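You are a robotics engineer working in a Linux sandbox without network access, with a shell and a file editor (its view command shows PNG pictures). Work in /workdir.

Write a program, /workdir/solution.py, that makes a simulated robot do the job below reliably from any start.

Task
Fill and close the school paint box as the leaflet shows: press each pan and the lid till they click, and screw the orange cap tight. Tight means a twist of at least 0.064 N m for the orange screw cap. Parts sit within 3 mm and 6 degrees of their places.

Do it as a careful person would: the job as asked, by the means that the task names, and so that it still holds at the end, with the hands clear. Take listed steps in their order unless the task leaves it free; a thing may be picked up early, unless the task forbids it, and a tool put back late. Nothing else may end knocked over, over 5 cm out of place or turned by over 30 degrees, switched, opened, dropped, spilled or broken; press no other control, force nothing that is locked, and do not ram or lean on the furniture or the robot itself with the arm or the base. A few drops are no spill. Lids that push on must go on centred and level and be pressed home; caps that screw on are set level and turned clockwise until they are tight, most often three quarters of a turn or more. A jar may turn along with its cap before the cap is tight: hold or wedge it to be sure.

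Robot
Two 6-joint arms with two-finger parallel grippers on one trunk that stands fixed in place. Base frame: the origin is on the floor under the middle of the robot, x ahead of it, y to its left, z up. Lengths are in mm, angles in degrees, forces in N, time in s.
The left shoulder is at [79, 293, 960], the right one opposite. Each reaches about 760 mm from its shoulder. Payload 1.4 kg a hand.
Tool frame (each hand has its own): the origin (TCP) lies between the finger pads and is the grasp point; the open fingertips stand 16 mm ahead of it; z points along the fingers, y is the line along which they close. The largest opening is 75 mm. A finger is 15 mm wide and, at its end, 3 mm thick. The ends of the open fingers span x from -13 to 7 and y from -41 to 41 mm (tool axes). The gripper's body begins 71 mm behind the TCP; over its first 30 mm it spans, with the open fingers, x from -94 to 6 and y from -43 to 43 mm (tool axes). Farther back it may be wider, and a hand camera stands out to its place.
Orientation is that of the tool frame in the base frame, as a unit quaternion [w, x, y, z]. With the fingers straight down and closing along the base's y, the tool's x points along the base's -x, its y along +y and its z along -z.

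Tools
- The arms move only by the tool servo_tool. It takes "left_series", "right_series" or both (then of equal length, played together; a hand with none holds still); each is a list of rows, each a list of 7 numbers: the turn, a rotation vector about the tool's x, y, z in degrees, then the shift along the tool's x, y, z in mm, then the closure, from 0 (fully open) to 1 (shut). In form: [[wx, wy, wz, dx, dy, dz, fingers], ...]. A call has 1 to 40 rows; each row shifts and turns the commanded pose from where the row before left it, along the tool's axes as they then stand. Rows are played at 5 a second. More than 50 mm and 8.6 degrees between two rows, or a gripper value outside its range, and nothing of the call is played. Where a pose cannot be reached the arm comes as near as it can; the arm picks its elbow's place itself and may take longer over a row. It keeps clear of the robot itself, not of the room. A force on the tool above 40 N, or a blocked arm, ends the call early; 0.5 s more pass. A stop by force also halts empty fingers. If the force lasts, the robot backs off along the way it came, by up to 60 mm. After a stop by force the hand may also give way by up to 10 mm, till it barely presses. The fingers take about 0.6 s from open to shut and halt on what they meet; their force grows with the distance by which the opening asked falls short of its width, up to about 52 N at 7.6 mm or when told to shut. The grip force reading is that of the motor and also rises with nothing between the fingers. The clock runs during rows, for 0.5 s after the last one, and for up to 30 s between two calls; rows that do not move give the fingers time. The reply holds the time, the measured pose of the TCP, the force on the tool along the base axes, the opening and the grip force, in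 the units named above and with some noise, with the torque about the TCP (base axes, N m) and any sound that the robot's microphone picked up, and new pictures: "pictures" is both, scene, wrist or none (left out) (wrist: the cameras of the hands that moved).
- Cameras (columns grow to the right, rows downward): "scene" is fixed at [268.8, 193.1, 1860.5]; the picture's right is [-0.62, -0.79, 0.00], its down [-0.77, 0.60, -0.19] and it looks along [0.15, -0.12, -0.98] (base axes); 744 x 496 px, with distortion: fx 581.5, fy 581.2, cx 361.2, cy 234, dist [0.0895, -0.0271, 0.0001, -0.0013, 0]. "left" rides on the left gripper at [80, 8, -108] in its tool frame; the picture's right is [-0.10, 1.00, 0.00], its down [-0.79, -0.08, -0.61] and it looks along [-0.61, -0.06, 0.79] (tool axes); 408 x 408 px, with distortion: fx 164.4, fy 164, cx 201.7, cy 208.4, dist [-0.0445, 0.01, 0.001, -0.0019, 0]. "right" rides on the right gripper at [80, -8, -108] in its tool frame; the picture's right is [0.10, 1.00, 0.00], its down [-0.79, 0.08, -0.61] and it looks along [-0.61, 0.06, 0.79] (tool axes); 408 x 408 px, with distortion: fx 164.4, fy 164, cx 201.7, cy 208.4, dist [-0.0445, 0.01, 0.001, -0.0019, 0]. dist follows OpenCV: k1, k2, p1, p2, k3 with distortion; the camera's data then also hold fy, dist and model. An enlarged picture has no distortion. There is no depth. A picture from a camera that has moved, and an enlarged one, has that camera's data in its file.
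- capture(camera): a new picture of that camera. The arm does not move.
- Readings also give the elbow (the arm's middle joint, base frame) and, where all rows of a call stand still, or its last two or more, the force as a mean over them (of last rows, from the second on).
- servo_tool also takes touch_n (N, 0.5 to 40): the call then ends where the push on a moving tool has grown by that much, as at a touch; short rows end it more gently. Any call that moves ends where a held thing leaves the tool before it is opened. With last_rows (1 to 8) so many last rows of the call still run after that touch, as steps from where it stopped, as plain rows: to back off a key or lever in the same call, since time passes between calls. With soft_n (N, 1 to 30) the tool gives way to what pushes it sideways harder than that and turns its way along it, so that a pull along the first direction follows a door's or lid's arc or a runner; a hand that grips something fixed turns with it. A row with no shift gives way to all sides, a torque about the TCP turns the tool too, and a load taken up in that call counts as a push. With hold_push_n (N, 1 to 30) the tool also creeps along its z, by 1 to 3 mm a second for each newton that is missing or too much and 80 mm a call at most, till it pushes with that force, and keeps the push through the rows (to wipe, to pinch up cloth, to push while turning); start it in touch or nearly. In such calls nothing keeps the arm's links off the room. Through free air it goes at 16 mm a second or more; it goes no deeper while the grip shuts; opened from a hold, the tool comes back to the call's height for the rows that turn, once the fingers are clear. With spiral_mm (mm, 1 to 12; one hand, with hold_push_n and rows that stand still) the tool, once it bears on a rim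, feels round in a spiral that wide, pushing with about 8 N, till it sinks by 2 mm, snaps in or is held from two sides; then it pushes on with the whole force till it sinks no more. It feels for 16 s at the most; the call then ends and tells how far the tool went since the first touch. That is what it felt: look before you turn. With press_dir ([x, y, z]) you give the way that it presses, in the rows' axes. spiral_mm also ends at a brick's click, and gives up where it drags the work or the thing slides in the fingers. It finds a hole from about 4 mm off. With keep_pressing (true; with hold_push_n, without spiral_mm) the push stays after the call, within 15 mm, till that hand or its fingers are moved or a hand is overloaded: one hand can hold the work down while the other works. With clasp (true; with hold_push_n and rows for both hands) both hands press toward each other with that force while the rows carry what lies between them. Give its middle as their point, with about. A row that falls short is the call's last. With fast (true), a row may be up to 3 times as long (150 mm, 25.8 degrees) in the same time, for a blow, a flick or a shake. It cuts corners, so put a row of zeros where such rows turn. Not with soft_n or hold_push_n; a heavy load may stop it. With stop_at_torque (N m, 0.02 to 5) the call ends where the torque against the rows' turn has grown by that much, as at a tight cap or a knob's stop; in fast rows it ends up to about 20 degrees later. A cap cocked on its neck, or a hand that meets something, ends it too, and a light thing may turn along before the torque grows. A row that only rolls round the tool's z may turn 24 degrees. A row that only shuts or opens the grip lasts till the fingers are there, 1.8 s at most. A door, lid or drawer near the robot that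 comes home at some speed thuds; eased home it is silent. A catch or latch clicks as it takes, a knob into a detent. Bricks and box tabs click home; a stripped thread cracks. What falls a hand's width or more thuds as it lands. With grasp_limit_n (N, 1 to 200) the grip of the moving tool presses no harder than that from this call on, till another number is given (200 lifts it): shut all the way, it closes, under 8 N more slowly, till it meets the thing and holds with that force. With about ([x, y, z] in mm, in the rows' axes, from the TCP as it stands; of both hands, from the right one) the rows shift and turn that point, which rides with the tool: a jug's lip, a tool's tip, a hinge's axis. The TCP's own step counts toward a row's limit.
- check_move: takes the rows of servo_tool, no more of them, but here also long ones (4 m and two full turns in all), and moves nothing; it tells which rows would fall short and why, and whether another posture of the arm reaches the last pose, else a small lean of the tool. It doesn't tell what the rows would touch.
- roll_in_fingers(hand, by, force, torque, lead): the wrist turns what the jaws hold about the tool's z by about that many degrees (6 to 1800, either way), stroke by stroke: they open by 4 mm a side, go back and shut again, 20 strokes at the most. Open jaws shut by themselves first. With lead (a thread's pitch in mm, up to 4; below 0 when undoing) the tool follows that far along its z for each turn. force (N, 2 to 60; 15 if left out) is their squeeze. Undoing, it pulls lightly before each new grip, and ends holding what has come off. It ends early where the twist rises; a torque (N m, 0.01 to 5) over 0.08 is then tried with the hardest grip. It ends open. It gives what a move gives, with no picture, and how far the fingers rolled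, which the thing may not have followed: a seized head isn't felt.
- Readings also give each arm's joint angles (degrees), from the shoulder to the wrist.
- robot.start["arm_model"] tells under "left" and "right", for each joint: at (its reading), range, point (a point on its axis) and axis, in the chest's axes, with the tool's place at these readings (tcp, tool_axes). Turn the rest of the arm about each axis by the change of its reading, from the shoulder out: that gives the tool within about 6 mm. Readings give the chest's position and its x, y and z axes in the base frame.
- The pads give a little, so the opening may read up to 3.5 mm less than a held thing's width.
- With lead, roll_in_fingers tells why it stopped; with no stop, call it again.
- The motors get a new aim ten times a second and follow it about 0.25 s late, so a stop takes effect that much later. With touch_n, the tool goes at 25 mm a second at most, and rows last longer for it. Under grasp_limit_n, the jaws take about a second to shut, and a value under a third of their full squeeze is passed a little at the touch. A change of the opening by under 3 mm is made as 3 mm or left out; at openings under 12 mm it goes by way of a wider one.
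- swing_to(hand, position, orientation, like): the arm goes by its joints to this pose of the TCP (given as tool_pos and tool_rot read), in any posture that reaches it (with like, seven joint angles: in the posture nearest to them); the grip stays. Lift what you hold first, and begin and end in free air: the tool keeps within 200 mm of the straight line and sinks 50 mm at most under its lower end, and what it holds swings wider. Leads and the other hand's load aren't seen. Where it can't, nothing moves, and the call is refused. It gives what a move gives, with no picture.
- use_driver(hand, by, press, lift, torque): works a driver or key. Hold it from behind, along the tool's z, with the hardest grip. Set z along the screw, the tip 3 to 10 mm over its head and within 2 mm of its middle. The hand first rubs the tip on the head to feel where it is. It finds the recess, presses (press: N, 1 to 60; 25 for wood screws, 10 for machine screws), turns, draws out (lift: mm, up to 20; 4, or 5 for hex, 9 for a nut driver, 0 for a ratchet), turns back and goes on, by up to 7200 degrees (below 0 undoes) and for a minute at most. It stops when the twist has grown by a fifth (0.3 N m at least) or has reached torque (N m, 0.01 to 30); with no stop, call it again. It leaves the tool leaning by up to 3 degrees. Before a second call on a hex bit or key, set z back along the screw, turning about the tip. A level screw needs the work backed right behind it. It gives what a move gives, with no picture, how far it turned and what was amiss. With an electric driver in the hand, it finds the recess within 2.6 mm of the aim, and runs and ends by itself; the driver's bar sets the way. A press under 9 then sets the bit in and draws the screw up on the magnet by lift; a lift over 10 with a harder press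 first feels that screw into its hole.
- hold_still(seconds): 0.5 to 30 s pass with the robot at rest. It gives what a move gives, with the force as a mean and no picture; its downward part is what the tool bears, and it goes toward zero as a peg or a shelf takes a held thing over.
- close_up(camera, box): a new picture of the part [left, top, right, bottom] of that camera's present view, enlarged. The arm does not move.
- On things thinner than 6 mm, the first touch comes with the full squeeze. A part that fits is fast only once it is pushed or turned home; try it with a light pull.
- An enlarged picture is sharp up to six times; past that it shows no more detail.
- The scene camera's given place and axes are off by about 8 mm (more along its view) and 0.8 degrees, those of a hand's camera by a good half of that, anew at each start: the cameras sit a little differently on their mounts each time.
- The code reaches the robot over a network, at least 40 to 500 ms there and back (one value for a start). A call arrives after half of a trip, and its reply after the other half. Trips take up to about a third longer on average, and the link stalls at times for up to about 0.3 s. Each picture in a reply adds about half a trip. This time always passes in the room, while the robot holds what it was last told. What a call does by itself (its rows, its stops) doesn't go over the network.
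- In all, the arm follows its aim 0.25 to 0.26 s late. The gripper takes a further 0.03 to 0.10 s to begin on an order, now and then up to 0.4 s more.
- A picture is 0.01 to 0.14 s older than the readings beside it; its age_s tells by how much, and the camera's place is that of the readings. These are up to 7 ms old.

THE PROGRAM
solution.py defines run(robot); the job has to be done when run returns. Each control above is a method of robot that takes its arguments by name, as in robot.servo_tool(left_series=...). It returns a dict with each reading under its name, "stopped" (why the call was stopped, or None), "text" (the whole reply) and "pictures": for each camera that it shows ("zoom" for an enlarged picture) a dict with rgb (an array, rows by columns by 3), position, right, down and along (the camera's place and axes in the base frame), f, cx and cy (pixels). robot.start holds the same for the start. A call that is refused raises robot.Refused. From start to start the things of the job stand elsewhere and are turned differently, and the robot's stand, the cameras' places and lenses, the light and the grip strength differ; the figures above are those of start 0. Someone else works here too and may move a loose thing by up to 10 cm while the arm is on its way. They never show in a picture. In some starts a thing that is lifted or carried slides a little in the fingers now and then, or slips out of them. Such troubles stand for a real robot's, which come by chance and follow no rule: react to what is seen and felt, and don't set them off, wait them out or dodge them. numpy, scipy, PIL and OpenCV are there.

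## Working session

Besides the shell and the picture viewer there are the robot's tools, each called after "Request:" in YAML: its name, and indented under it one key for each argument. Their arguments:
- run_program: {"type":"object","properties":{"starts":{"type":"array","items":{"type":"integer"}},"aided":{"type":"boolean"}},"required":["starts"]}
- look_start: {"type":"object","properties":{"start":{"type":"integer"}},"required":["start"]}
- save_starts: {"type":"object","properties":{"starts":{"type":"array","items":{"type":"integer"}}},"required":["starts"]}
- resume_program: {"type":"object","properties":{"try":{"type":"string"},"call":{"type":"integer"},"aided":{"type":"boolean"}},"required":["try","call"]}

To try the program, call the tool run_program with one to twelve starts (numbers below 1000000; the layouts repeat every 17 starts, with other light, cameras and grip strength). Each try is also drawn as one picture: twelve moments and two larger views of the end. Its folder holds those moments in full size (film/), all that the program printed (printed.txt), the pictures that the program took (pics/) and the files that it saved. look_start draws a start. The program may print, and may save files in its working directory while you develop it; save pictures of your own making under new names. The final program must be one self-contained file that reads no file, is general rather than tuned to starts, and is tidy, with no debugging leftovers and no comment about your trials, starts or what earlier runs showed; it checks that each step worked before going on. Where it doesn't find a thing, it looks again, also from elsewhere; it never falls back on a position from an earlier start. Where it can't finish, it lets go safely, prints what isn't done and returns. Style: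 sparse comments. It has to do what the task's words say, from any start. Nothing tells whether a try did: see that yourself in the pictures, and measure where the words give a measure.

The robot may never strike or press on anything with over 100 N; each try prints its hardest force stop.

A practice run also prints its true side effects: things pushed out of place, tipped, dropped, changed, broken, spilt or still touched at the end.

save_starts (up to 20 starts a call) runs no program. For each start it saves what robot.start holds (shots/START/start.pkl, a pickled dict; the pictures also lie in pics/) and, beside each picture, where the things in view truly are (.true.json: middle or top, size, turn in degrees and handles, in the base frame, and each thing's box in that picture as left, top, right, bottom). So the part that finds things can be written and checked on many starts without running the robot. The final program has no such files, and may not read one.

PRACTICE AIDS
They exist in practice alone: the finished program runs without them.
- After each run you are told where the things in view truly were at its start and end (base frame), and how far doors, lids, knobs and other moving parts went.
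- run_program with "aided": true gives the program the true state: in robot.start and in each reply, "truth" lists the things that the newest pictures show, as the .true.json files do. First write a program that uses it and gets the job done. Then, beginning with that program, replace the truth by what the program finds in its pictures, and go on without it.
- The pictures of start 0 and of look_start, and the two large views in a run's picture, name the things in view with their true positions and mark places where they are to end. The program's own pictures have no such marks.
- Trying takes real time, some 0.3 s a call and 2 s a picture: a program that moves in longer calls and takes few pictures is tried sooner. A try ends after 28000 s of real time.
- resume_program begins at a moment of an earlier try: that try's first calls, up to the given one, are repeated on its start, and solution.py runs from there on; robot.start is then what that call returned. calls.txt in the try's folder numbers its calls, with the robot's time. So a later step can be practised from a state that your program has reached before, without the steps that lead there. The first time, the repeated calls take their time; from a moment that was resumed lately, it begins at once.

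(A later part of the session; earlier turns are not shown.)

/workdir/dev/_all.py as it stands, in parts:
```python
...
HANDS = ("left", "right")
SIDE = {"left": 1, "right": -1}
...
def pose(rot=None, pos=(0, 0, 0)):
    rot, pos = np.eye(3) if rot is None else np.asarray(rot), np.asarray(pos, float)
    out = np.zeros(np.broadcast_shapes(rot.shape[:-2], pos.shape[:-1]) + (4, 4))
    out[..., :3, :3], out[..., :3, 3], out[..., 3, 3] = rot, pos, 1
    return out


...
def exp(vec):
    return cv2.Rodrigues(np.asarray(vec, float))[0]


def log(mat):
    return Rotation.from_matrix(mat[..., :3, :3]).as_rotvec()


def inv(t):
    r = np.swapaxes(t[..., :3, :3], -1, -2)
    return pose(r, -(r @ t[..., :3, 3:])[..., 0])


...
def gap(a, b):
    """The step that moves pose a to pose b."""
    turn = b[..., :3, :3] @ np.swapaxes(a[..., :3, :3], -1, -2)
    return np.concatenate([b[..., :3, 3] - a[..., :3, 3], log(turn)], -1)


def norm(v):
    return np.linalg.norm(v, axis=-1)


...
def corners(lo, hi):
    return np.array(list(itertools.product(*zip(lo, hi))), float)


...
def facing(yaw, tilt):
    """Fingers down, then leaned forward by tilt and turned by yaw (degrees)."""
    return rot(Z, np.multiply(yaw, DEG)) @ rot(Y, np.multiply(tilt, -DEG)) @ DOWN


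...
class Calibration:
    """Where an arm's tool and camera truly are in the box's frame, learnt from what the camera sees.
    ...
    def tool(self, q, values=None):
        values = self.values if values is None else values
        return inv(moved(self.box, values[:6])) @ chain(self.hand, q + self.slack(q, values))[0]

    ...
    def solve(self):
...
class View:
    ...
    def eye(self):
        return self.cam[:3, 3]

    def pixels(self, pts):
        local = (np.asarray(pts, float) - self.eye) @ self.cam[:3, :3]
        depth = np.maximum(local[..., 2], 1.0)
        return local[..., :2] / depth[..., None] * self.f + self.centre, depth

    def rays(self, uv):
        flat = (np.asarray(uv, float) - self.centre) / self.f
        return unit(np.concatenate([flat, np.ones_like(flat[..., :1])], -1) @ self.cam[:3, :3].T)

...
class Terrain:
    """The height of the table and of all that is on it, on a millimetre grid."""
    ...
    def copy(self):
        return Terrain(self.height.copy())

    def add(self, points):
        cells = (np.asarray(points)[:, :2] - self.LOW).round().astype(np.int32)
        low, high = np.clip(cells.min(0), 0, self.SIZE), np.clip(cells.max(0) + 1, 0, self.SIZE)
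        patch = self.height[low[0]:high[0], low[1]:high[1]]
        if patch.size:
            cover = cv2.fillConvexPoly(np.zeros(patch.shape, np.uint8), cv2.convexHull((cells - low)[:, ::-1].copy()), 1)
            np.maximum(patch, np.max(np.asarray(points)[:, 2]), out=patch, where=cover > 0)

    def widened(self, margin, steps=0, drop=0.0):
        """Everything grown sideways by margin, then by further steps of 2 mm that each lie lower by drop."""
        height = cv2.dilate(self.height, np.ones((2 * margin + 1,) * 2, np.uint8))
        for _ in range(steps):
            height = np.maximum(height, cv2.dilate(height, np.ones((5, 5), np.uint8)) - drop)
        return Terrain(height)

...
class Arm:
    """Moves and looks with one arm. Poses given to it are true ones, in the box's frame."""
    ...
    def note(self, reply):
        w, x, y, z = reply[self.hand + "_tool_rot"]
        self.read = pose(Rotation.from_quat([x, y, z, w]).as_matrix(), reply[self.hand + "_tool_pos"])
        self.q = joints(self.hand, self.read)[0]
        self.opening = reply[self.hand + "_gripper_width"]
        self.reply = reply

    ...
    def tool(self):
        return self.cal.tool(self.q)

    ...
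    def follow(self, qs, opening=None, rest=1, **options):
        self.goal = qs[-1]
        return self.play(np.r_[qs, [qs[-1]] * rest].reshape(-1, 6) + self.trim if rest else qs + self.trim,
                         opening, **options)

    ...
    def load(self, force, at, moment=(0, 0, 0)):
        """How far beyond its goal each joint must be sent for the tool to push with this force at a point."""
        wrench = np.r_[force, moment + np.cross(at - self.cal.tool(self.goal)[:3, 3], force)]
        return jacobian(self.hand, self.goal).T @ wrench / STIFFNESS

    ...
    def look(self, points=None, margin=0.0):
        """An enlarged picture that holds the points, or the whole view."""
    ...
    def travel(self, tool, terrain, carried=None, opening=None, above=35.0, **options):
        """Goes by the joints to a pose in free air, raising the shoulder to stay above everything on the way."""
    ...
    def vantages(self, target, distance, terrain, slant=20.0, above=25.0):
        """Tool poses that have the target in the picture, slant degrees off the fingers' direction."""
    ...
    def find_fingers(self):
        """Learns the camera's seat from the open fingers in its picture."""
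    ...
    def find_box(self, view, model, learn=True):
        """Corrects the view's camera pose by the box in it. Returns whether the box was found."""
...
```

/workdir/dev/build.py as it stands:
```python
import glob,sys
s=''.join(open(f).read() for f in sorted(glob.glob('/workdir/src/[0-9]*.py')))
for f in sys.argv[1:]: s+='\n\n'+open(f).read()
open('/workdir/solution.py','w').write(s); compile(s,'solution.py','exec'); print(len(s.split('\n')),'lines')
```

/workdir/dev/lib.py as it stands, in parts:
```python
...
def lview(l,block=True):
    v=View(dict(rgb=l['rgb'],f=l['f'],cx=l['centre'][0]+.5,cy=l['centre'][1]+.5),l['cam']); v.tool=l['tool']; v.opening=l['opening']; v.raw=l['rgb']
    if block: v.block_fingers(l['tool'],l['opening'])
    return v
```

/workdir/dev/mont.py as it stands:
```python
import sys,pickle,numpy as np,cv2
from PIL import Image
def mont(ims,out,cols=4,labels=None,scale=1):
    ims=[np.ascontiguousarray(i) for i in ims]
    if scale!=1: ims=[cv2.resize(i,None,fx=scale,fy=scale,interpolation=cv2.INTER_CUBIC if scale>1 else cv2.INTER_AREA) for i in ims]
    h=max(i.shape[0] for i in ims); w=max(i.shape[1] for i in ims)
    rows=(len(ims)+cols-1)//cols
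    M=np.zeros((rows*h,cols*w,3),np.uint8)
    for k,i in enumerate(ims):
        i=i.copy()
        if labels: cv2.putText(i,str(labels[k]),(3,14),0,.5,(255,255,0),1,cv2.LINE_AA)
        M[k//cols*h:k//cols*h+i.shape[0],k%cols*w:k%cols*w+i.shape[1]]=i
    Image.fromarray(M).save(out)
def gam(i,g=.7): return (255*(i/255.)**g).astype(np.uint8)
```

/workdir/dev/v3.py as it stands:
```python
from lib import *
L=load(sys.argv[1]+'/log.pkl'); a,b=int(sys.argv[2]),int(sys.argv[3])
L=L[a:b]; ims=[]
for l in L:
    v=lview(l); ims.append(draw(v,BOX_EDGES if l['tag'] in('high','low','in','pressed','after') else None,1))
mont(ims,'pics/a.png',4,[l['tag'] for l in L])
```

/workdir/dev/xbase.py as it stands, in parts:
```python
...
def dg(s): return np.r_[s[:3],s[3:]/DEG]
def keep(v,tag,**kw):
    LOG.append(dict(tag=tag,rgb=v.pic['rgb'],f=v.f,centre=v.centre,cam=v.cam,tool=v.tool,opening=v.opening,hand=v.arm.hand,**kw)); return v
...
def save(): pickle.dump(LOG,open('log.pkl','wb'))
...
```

View /workdir/pics/a.png

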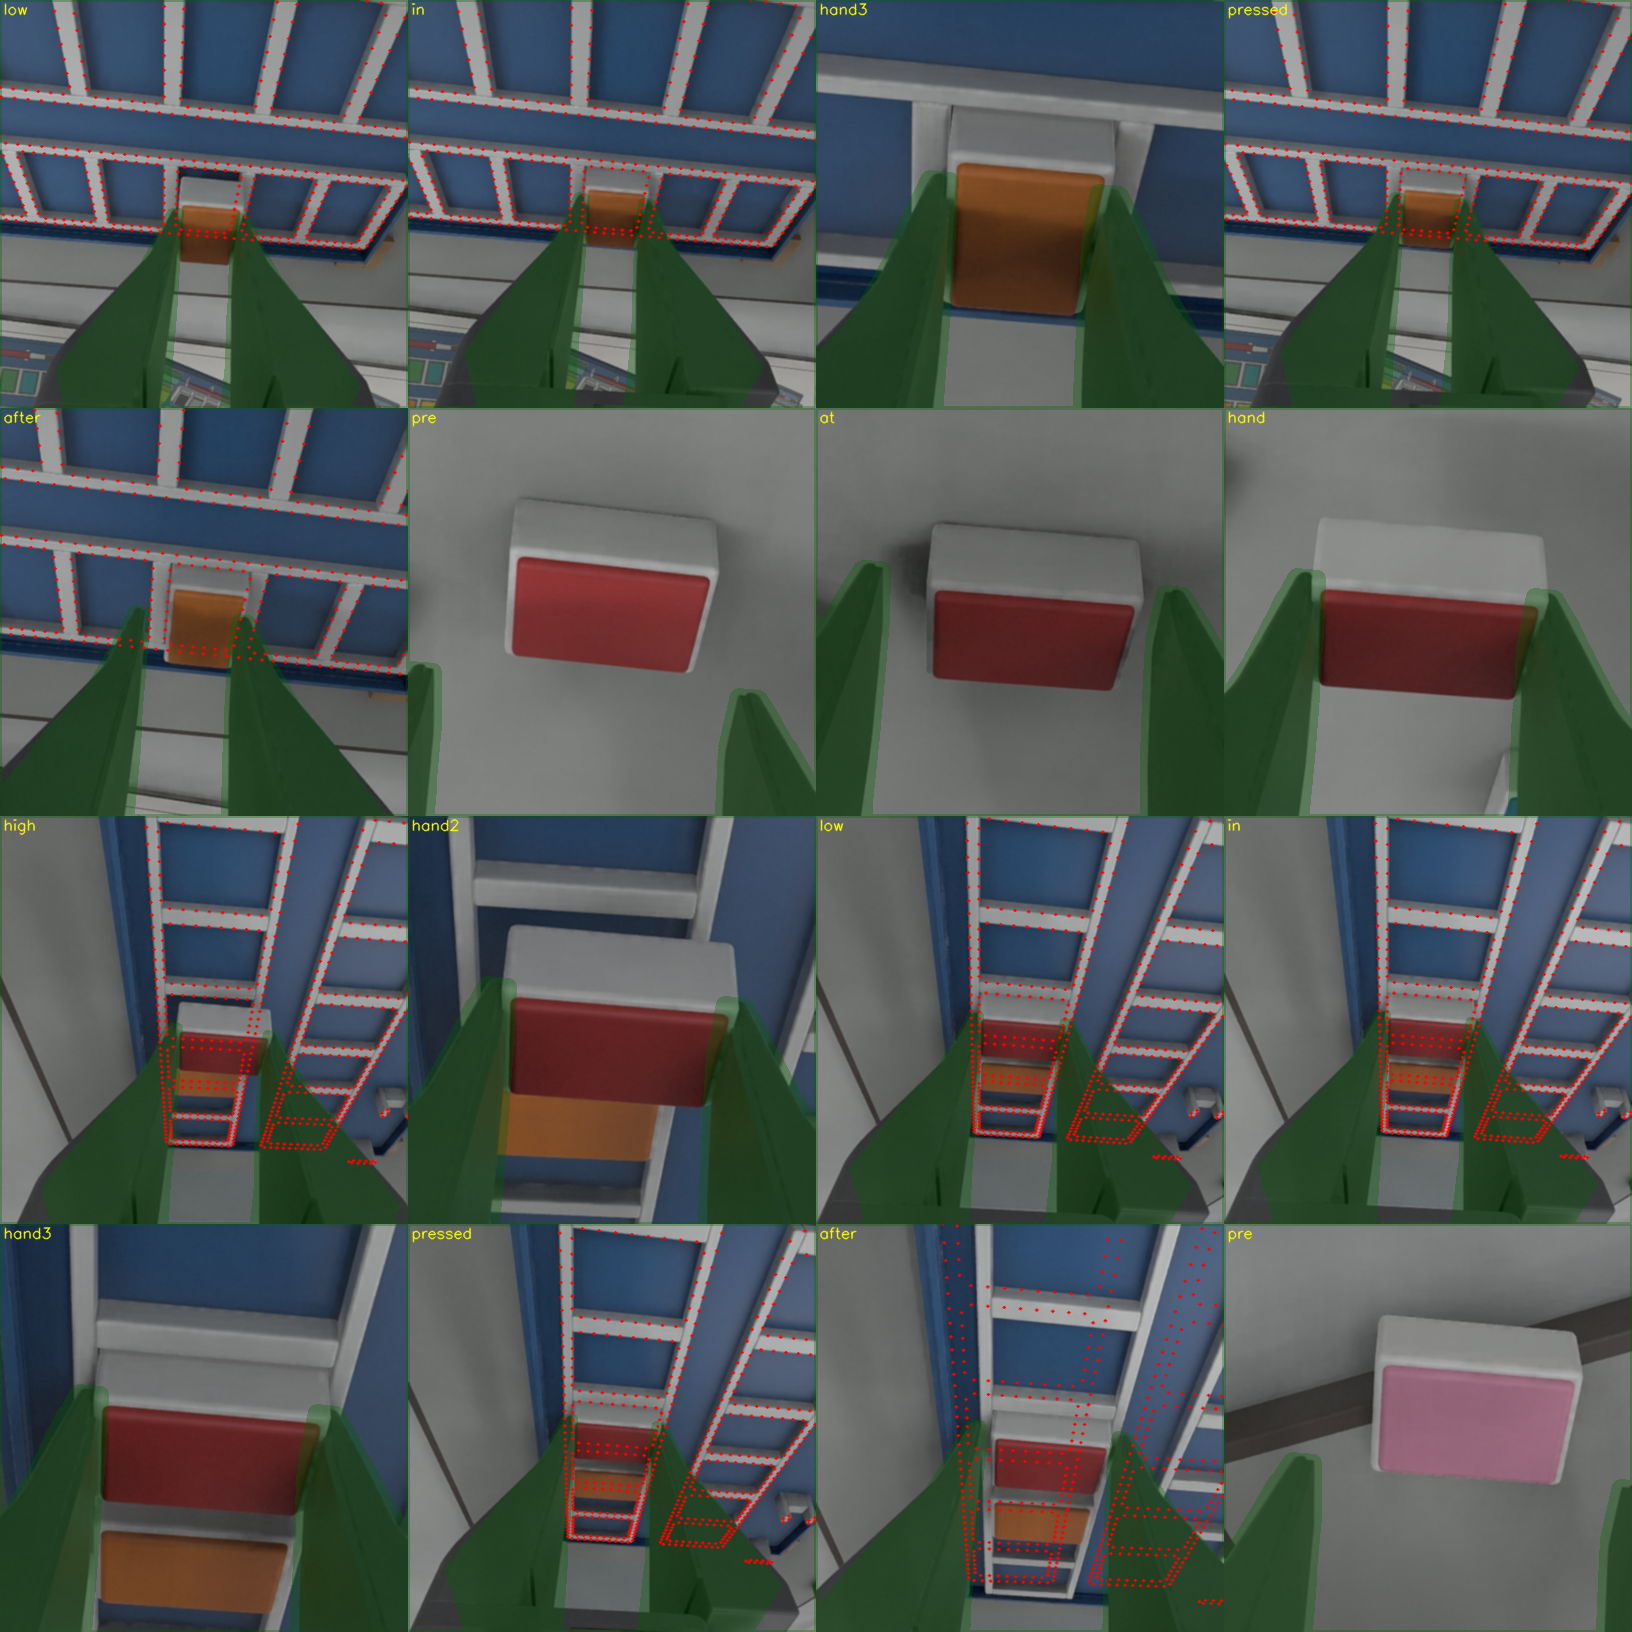

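```bash
cd /workdir && sed -n 40,100p runs/009_start15/calls.txt | cut -c1-200; ls runs/009_start15; cat > dev/x3.py <<'E'
def run(robot):
    print(robot.start.keys()); print(robot.start['text'])
    for k in range(3):
        r=robot.hold_still(seconds=0.5); print({k:v for k,v in r.items() if k not in('pictures','truth') and not k.startswith('left')})
E
```

```text
40 67.3 s servo_tool
41 67.4 s close_up
42 67.6 s close_up
43 68.8 s servo_tool
44 69.8 s servo_tool
45 70.7 s servo_tool
46 71.7 s servo_tool
47 71.7 s close_up
48 72.8 s servo_tool
49 72.8 s close_up
50 73.9 s servo_tool
51 74.0 s close_up
52 75.0 s servo_tool
53 75.0 s close_up
54 76.1 s servo_tool
55 77.3 s servo_tool
56 77.3 s close_up
57 78.4 s servo_tool
58 79.5 s servo_tool
59 80.4 s servo_tool
60 81.4 s servo_tool
61 82.3 s servo_tool
62 83.3 s servo_tool
63 84.3 s servo_tool
64 84.9 s servo_tool
65 85.0 s close_up
66 85.1 s close_up
67 86.5 s servo_tool
68 88.0 s servo_tool
69 88.1 s close_up
70 91.0 s servo_tool
71 91.0 s close_up
72 92.7 s servo_tool
73 93.6 s servo_tool
74 94.6 s servo_tool
75 95.5 s servo_tool
76 95.6 s close_up
77 97.0 s servo_tool
78 98.2 s servo_tool
79 98.2 s close_up
80 101.8 s servo_tool
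81 102.0 s close_up
82 102.2 s close_up
83 103.4 s servo_tool
84 104.3 s servo_tool
85 105.3 s servo_tool
86 106.2 s servo_tool
87 106.3 s close_up
88 107.5 s servo_tool
89 107.6 s close_up
90 108.7 s servo_tool
91 109.6 s servo_tool
92 110.6 s servo_tool
93 111.5 s servo_tool
94 112.5 s servo_tool
95 113.5 s servo_tool
96 114.4 s servo_tool
97 115.8 s servo_tool
98 115.8 s close_up
99 115.9 s close_up
100 117.3 s servo_tool
calls.txt
film
film.png
log.pkl
pics
printed.txt
solution.py
```

```bash
cd /workdir && cat > dev/x3.py <<'E'
def ex(r): return [l for l in r['text'].split('\n') if not l.startswith(('time','left_','right_','chest','left joints','right joints'))]
def run(robot):
    print(robot.start.keys()); print(robot.start['text'])
    a=Arm.__new__(Arm); a.robot=robot; a.hand='right'; a.note(robot.start); a.aim=a.read; a.asked=0; a.goal=a.q; a.trim=np.zeros(6)
    a.cal=Calibration('right',np.eye(4),np.eye(4)); p0=a.read.copy()
    def show(tag):
        print(tag,a.reply['right_wrist_force'],dg(gap(p0,a.read)),ex(a.reply))
    for f in (4,8,12,16,20,24,28,32,28,20,10,0):
        a.trim=a.load(-f*Z,a.tool[:3,3]); r=a.follow([a.goal]); show(f)
        if f in (4,20,32,0): robot.close_up(camera='right',box=[170,170,250,250])
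        if r: break
E
python dev/build.py dev/xbase.py dev/x3.py
```

```text
1016 lines
```

Request:
resume_program:
  try: "runs/009_start15"
  call: 55
  aided: true

```text
start 15: the program ran to its end; ended at 85 s after 11 calls; force stops 0; side effects: pan orange is still touched; picture: runs/010_start15/film.png
truly, at the start (base frame, mm): paint brush middle [351.0, 270.0, 764.0], turned -90.0 degrees; yellow dabber middle [292.0, 376.0, 761.0], turned -177.0 degrees; green eraser middle [273.0, 166.0, 759.0], turned 13.0 degrees; square water well middle [272.0, 107.0, 764.0], turned 38.0 degrees; white paint pan middle [260.0, -408.0, 755.0], turned 72.0 degrees; yellow paint pan middle [363.0, -329.0, 759.0], turned -36.0 degrees; orange paint pan middle [521.0, -237.0, 759.0], turned 8.0 degrees; red paint pan middle [362.0, -273.0, 759.0], turned 171.0 degrees; pink paint pan middle [491.0, -424.0, 759.0], turned -113.0 degrees; purple paint pan middle [344.0, -396.0, 759.0], turned -18.0 degrees; blue paint pan middle [474.0, -252.0, 759.0], turned 79.0 degrees; teal paint pan middle [530.0, -319.0, 759.0], turned 28.0 degrees; green paint pan middle [278.0, -274.0, 759.0], turned 97.0 degrees; brown paint pan middle [454.0, -187.0, 759.0], turned 53.0 degrees; grey paint pan middle [455.0, -369.0, 759.0], turned -30.0 degrees; black paint pan middle [254.0, -349.0, 747.0], turned -11.0 degrees
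truly, at the end (base frame, mm): paint brush middle [351.0, 270.0, 764.0], turned -90.0 degrees; yellow dabber middle [292.0, 376.0, 761.0], turned -177.0 degrees; green eraser middle [273.0, 166.0, 759.0], turned 13.0 degrees; square water well middle [272.0, 107.0, 764.0], turned 38.0 degrees; white paint pan middle [261.0, -408.0, 755.0], turned 74.0 degrees; yellow paint pan middle [363.0, -329.0, 759.0], turned -36.0 degrees; orange paint pan middle [469.0, 31.0, 764.0], turned -90.0 degrees; red paint pan middle [362.0, -273.0, 759.0], turned 170.0 degrees; pink paint pan middle [491.0, -424.0, 759.0], turned -113.0 degrees; purple paint pan middle [344.0, -396.0, 759.0], turned -18.0 degrees; blue paint pan middle [474.0, -252.0, 759.0], turned 79.0 degrees; teal paint pan middle [530.0, -319.0, 759.0], turned 28.0 degrees; green paint pan middle [278.0, -274.0, 759.0], turned 97.0 degrees; brown paint pan middle [454.0, -187.0, 759.0], turned 53.0 degrees; grey paint pan middle [455.0, -369.0, 759.0], turned -30.0 degrees; black paint pan middle [254.0, -349.0, 747.0], turned -11.0 degrees
dict_keys(['stopped', 'text', 'time', 'left_tool_pos', 'left_tool_rot', 'left_wrist_force', 'left_moment', 'left_gripper_width', 'left_gripper_force', 'left_joint angles', 'left_elbow', 'right_tool_pos', 'right_tool_rot', 'right_wrist_force', 'right_moment', 'right_gripper_width', 'right_gripper_force', 'right_joint angles', 'right_elbow', "right joints allow a turn about the tool's z of", 'chest position', 'chest axes', 'truth', 'pictures', 'arm_model'])
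time: 77.3
left_tool_pos: [231.7, 499.3, 897.8]
left_tool_rot: [0.078, -0.357, 0.93, 0.03]
left_wrist_force: [0.4, 0.3, -0.6]
left_moment: [0.0, 0.0, -0.02]
left_gripper_width: 75.0
left_gripper_force: 0.0
left_joint angles: [-48.8, 1.7, 0.0, 121.0, 47.8, 88.9, -6.7]
left_elbow: [78.1, 320.9, 1224.2]
right_tool_pos: [467.7, 30.6, 783.1]
right_tool_rot: [0.129, -0.029, 0.991, -0.011]
right_wrist_force: [-2.4, -1.7, 0.3]
right_moment: [0.0, -0.02, -0.01]
right_gripper_width: 21.1
right_gripper_force: 29.3
right_joint angles: [39.5, 67.6, 0.0, 43.8, 57.7, 100.1, 35.2]
right_elbow: [264.1, -132.0, 1060.9]
right joints allow a turn about the tool's z of: [80.0, -160.0]
chest position: [0.1, -0.1, 959.9]
chest axes: [[1.0, 0.0, 0.0], [0.0, 1.0, 0.0], [0.0, 0.0, 1.0]]
4 [-4.8, -4.8, 4.5] [-0.8 -0.1 -1.1  0.   0.   0. ] []
8 [3.6, 3.7, 8.3] [-0.7  -0.4  -1.2  -0.23  0.22 -0.03] []
12 [-1.4, -1.7, 12.3] [-1.4  -0.5  -2.1  -0.25  0.35  0.08] []
16 [-0.3, -1.2, 15.7] [-1.6  -1.   -3.5  -0.36  0.69 -0.06] ['heard: snap']
20 [0.3, 0.8, 19.8] [-1.9  -1.3  -4.   -0.37  0.69  0.06] []
24 [0.7, -1.1, 23.0] [-3.2  -1.5  -5.4  -0.49  0.68  0.04] []
28 [-2.0, -2.0, 26.5] [-3.9  -2.5  -7.1  -0.84  1.13 -0.01] []
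  !! right stopped in row 2 (right hand): the arm was blocked; the commanded pose is now the measured one ['stops so far: 1', 'stopped in row 2 (right hand): the arm was blocked; the commanded pose is now the measured one']
32 [4.1, 3.9, 2.3] [ 0.1   0.5  -1.7  -0.13  0.11  0.1 ] ['stops so far: 1', 'stopped in row 2 (right hand): the arm was blocked; the commanded pose is now the measured one']
```

```bash
cd /workdir && cat > dev/x3.py <<'E'
def run(robot):
    T={t['name']:t for t in robot.start['truth']}
    ar={h:Arm(robot,h,pose(None,(426,-10,752))) for h in HANDS}
    ter=Terrain(); ter.add(corners((-250,-600,0),(160,600,35))); ter.add(corners((155,-200,0),(260,200,150))); ter=ter.widened(10)
    for a in ar.values(): a.travel(inv(a.cal.box)@pose(facing(SIDE[a.hand]*40,10),(230,SIDE[a.hand]*500,900)),ter)
    a=ar['right']; a.find_fingers()
    for p in ((-75,-120,5),(75,-120,5)):
        used=[]
        for k in range(4):
            tools,sight,far=a.vantages(np.array(p),170,ter,20,5)
            c=-sight[:,2]*(1 if k else -1)+far/400
            for u in used: c=c+2*np.exp(-(norm(sight-u)/.5)**2)
            i=np.argmin(c); used.append(sight[i]); a.travel(tools[i],ter)
            a.find_box(a.look(),box_model)
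            keep(a.look(np.array(p),30),'corner')
    save()
E
python dev/build.py dev/xbase.py dev/x3.py
```

```text
1021 lines
```

Request:
run_program:
  starts: [15]
  aided: true

```text
start 15: the program ran to its end; ended at 36 s after 27 calls; force stops 0; side effects: none; picture: runs/011_start15/film.png
truly, at the start (base frame, mm): paint brush middle [351.0, 270.0, 764.0], turned -90.0 degrees; yellow dabber middle [292.0, 376.0, 761.0], turned -177.0 degrees; green eraser middle [273.0, 166.0, 759.0], turned 13.0 degrees; square water well middle [272.0, 107.0, 764.0], turned 38.0 degrees; white paint pan middle [260.0, -408.0, 755.0], turned 72.0 degrees; yellow paint pan middle [363.0, -329.0, 759.0], turned -36.0 degrees; orange paint pan middle [521.0, -237.0, 759.0], turned 8.0 degrees; red paint pan middle [362.0, -273.0, 759.0], turned 171.0 degrees; pink paint pan middle [491.0, -424.0, 759.0], turned -113.0 degrees; purple paint pan middle [344.0, -396.0, 759.0], turned -18.0 degrees; blue paint pan middle [474.0, -252.0, 759.0], turned 79.0 degrees; teal paint pan middle [530.0, -319.0, 759.0], turned 28.0 degrees; green paint pan middle [278.0, -274.0, 759.0], turned 97.0 degrees; brown paint pan middle [454.0, -187.0, 759.0], turned 53.0 degrees; grey paint pan middle [455.0, -369.0, 759.0], turned -30.0 degrees; black paint pan middle [254.0, -349.0, 747.0], turned -11.0 degrees
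truly, at the end (base frame, mm): paint brush middle [351.0, 270.0, 764.0], turned -90.0 degrees; yellow dabber middle [292.0, 376.0, 761.0], turned -177.0 degrees; green eraser middle [273.0, 166.0, 759.0], turned 13.0 degrees; square water well middle [272.0, 107.0, 764.0], turned 38.0 degrees; white paint pan middle [260.0, -408.0, 755.0], turned 72.0 degrees; yellow paint pan middle [363.0, -329.0, 759.0], turned -36.0 degrees; orange paint pan middle [521.0, -237.0, 759.0], turned 8.0 degrees; red paint pan middle [362.0, -273.0, 759.0], turned 171.0 degrees; pink paint pan middle [491.0, -424.0, 759.0], turned -113.0 degrees; purple paint pan middle [344.0, -396.0, 759.0], turned -18.0 degrees; blue paint pan middle [474.0, -252.0, 759.0], turned 79.0 degrees; teal paint pan middle [530.0, -319.0, 759.0], turned 28.0 degrees; green paint pan middle [278.0, -274.0, 759.0], turned 97.0 degrees; brown paint pan middle [454.0, -187.0, 759.0], turned 53.0 degrees; grey paint pan middle [455.0, -369.0, 759.0], turned -30.0 degrees; black paint pan middle [254.0, -349.0, 747.0], turned -11.0 degrees
```

```bash
cd /workdir && python dev/v3.py runs/011_start15 0 8
```

```text
(no output)
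```

View /workdir/pics/a.png

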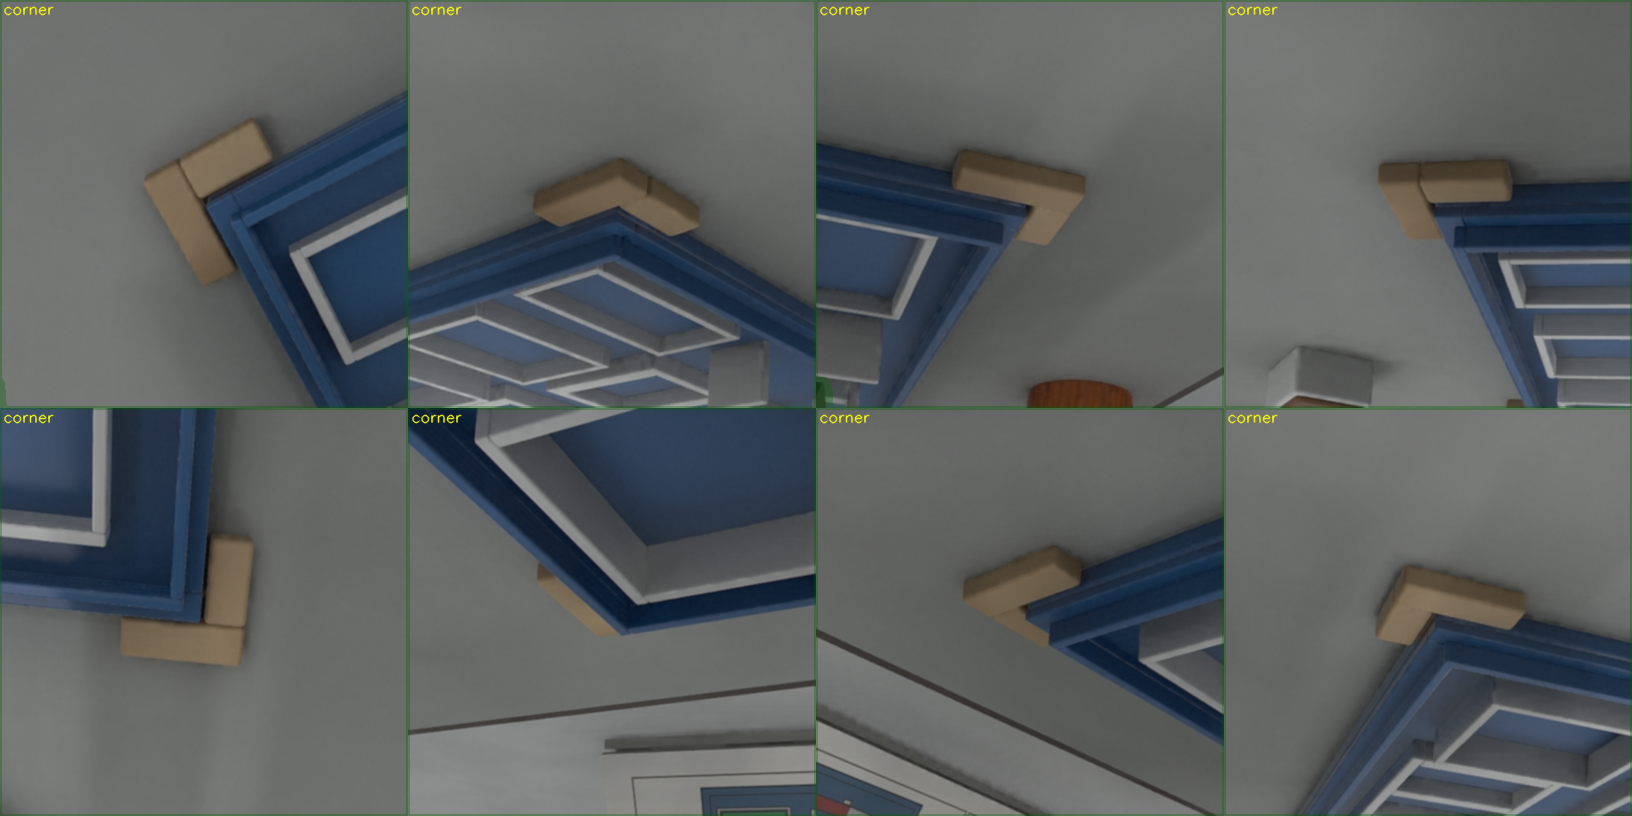

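```bash
cd /workdir && cat > dev/v4.py <<'E'
from lib import *
ims=[];lab=[]
for st in (2,4):
    L=load(f'runs/008_start{st}/log.pkl')
    for l in L:
        if l['tag'] in sys.argv[1:]: ims.append(gam(l['rgb'],.7)); lab.append(f"{st} {l['cam'][:3,3].round()}")
mont(ims,'pics/a.png',4,lab)
E
python dev/v4.py lid brush
```

```text
(no output)
```

View /workdir/pics/a.png

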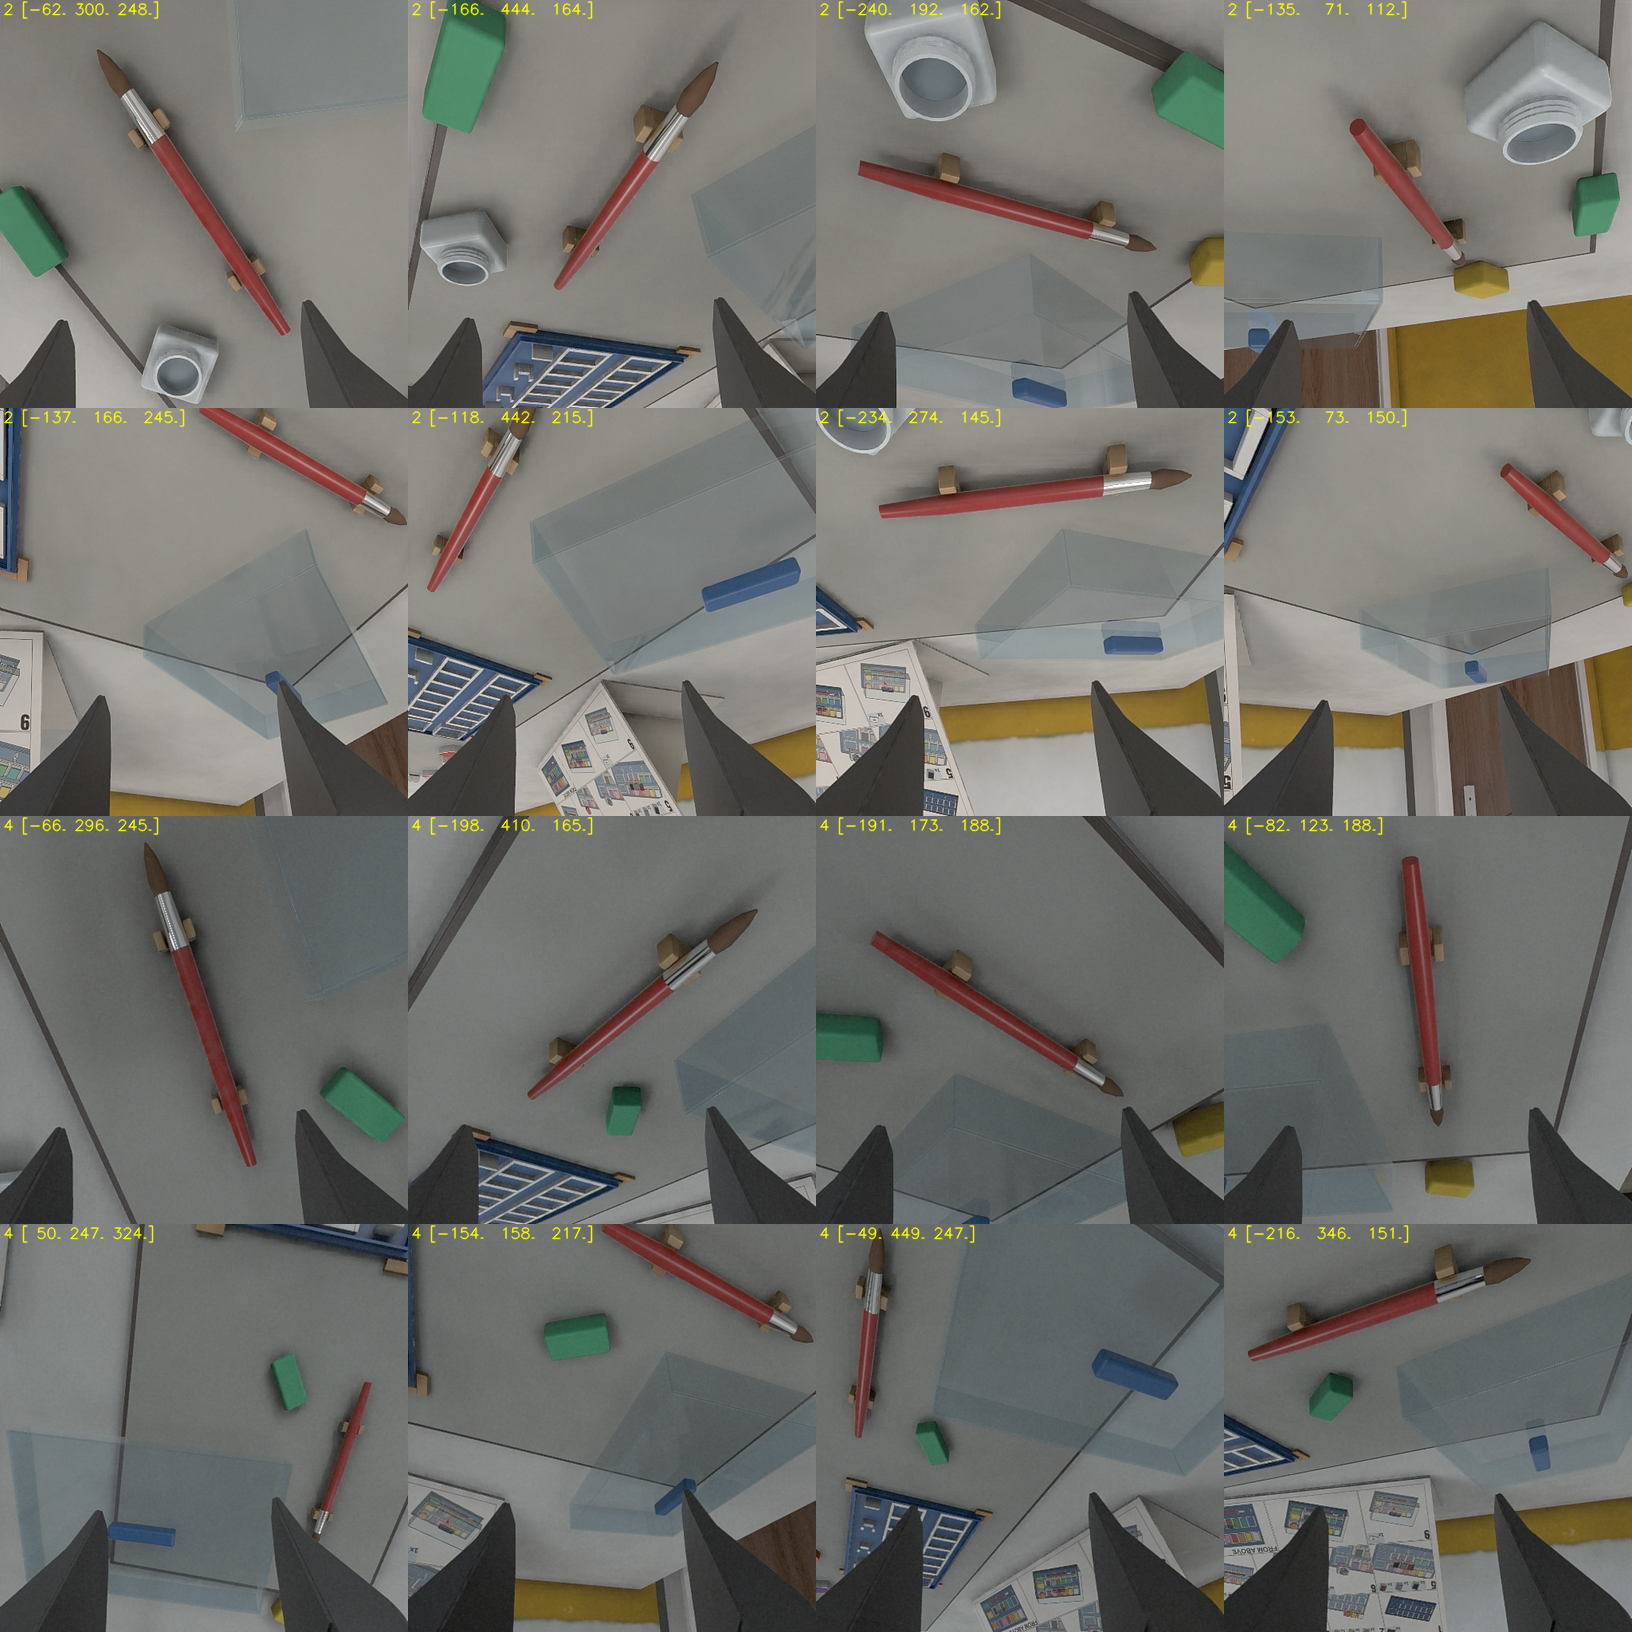

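```bash
cd /workdir && cat > dev/l1.py <<'E'
from lib import *
def tri(views,uvs):
    A=np.zeros((3,3));b=np.zeros(3)
    for v,u in zip(views,uvs):
        r=v.rays(np.array(u,float)); M=np.eye(3)-np.outer(r,r); A+=M; b+=M@v.eye
    p=np.linalg.solve(A,b); return p,[norm(v.pixels(p)[0]-u).round(1) for v,u in zip(views,uvs)]
L=load('runs/008_start2/log.pkl'); V=[lview(l) for l in L if l['tag']=='lid']
print(tri([V[1],V[2],V[3]],[(752-408,583-408),(1133-816,645-408),(1473-1224,671-408)]))
print('c',tri([V[0],V[1],V[2],V[3]],[(307,531-408),(533-408,523-408),(1063-816,530-408),(1549-1224,569-408)]))
print('c2',tri([V[0],V[1],V[2],V[3]],[(145,627-408),(612-408,665-408),(977-816,627-408),(1361-1224,608-408)]))
B=[lview(l) for l in L if l['tag']=='brush']
print('tip',tri(B[:3],[(98,50),(717-408,62),(1156-816,249)])); print('end',tri(B[:3],[(287,333),(558-408,288),(861-816,168)]))
print('f0',tri(B[:3],[(157,141),(653-408,155),(1092-816,232)])); print('f1',tri(B[:3],[(126,92),(682-408,116),(1130-816,242)]))
L=load('runs/008_start11/log.pkl'); ims=[gam(l['rgb']) for l in L if l['tag']=='lid']; mont(ims,'pics/a.png',2,scale=2)
E
python dev/l1.py
```

```text
(array([ 86.91, 371.38,  39.17]), [np.float64(1.4), np.float64(0.7), np.float64(1.0)])
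c (array([-42.95, 301.78,  12.14]), [np.float64(3.7), np.float64(1.3), np.float64(4.3), np.float64(1.7)])
c2 (array([ 86.6 , 227.64,  13.97]), [np.float64(3.2), np.float64(14.5), np.float64(6.7), np.float64(7.9)])
tip (array([-74.69, 359.15,  12.23]), [np.float64(2.7), np.float64(3.2), np.float64(1.8)])
end (array([-75.38, 206.95,  13.02]), [np.float64(2.7), np.float64(0.9), np.float64(2.9)])
f0 (array([-75.57, 317.33,  13.86]), [np.float64(3.5), np.float64(1.8), np.float64(2.1)])
f1 (array([-75.69, 339.52,  14.84]), [np.float64(2.9), np.float64(0.9), np.float64(2.6)])
```

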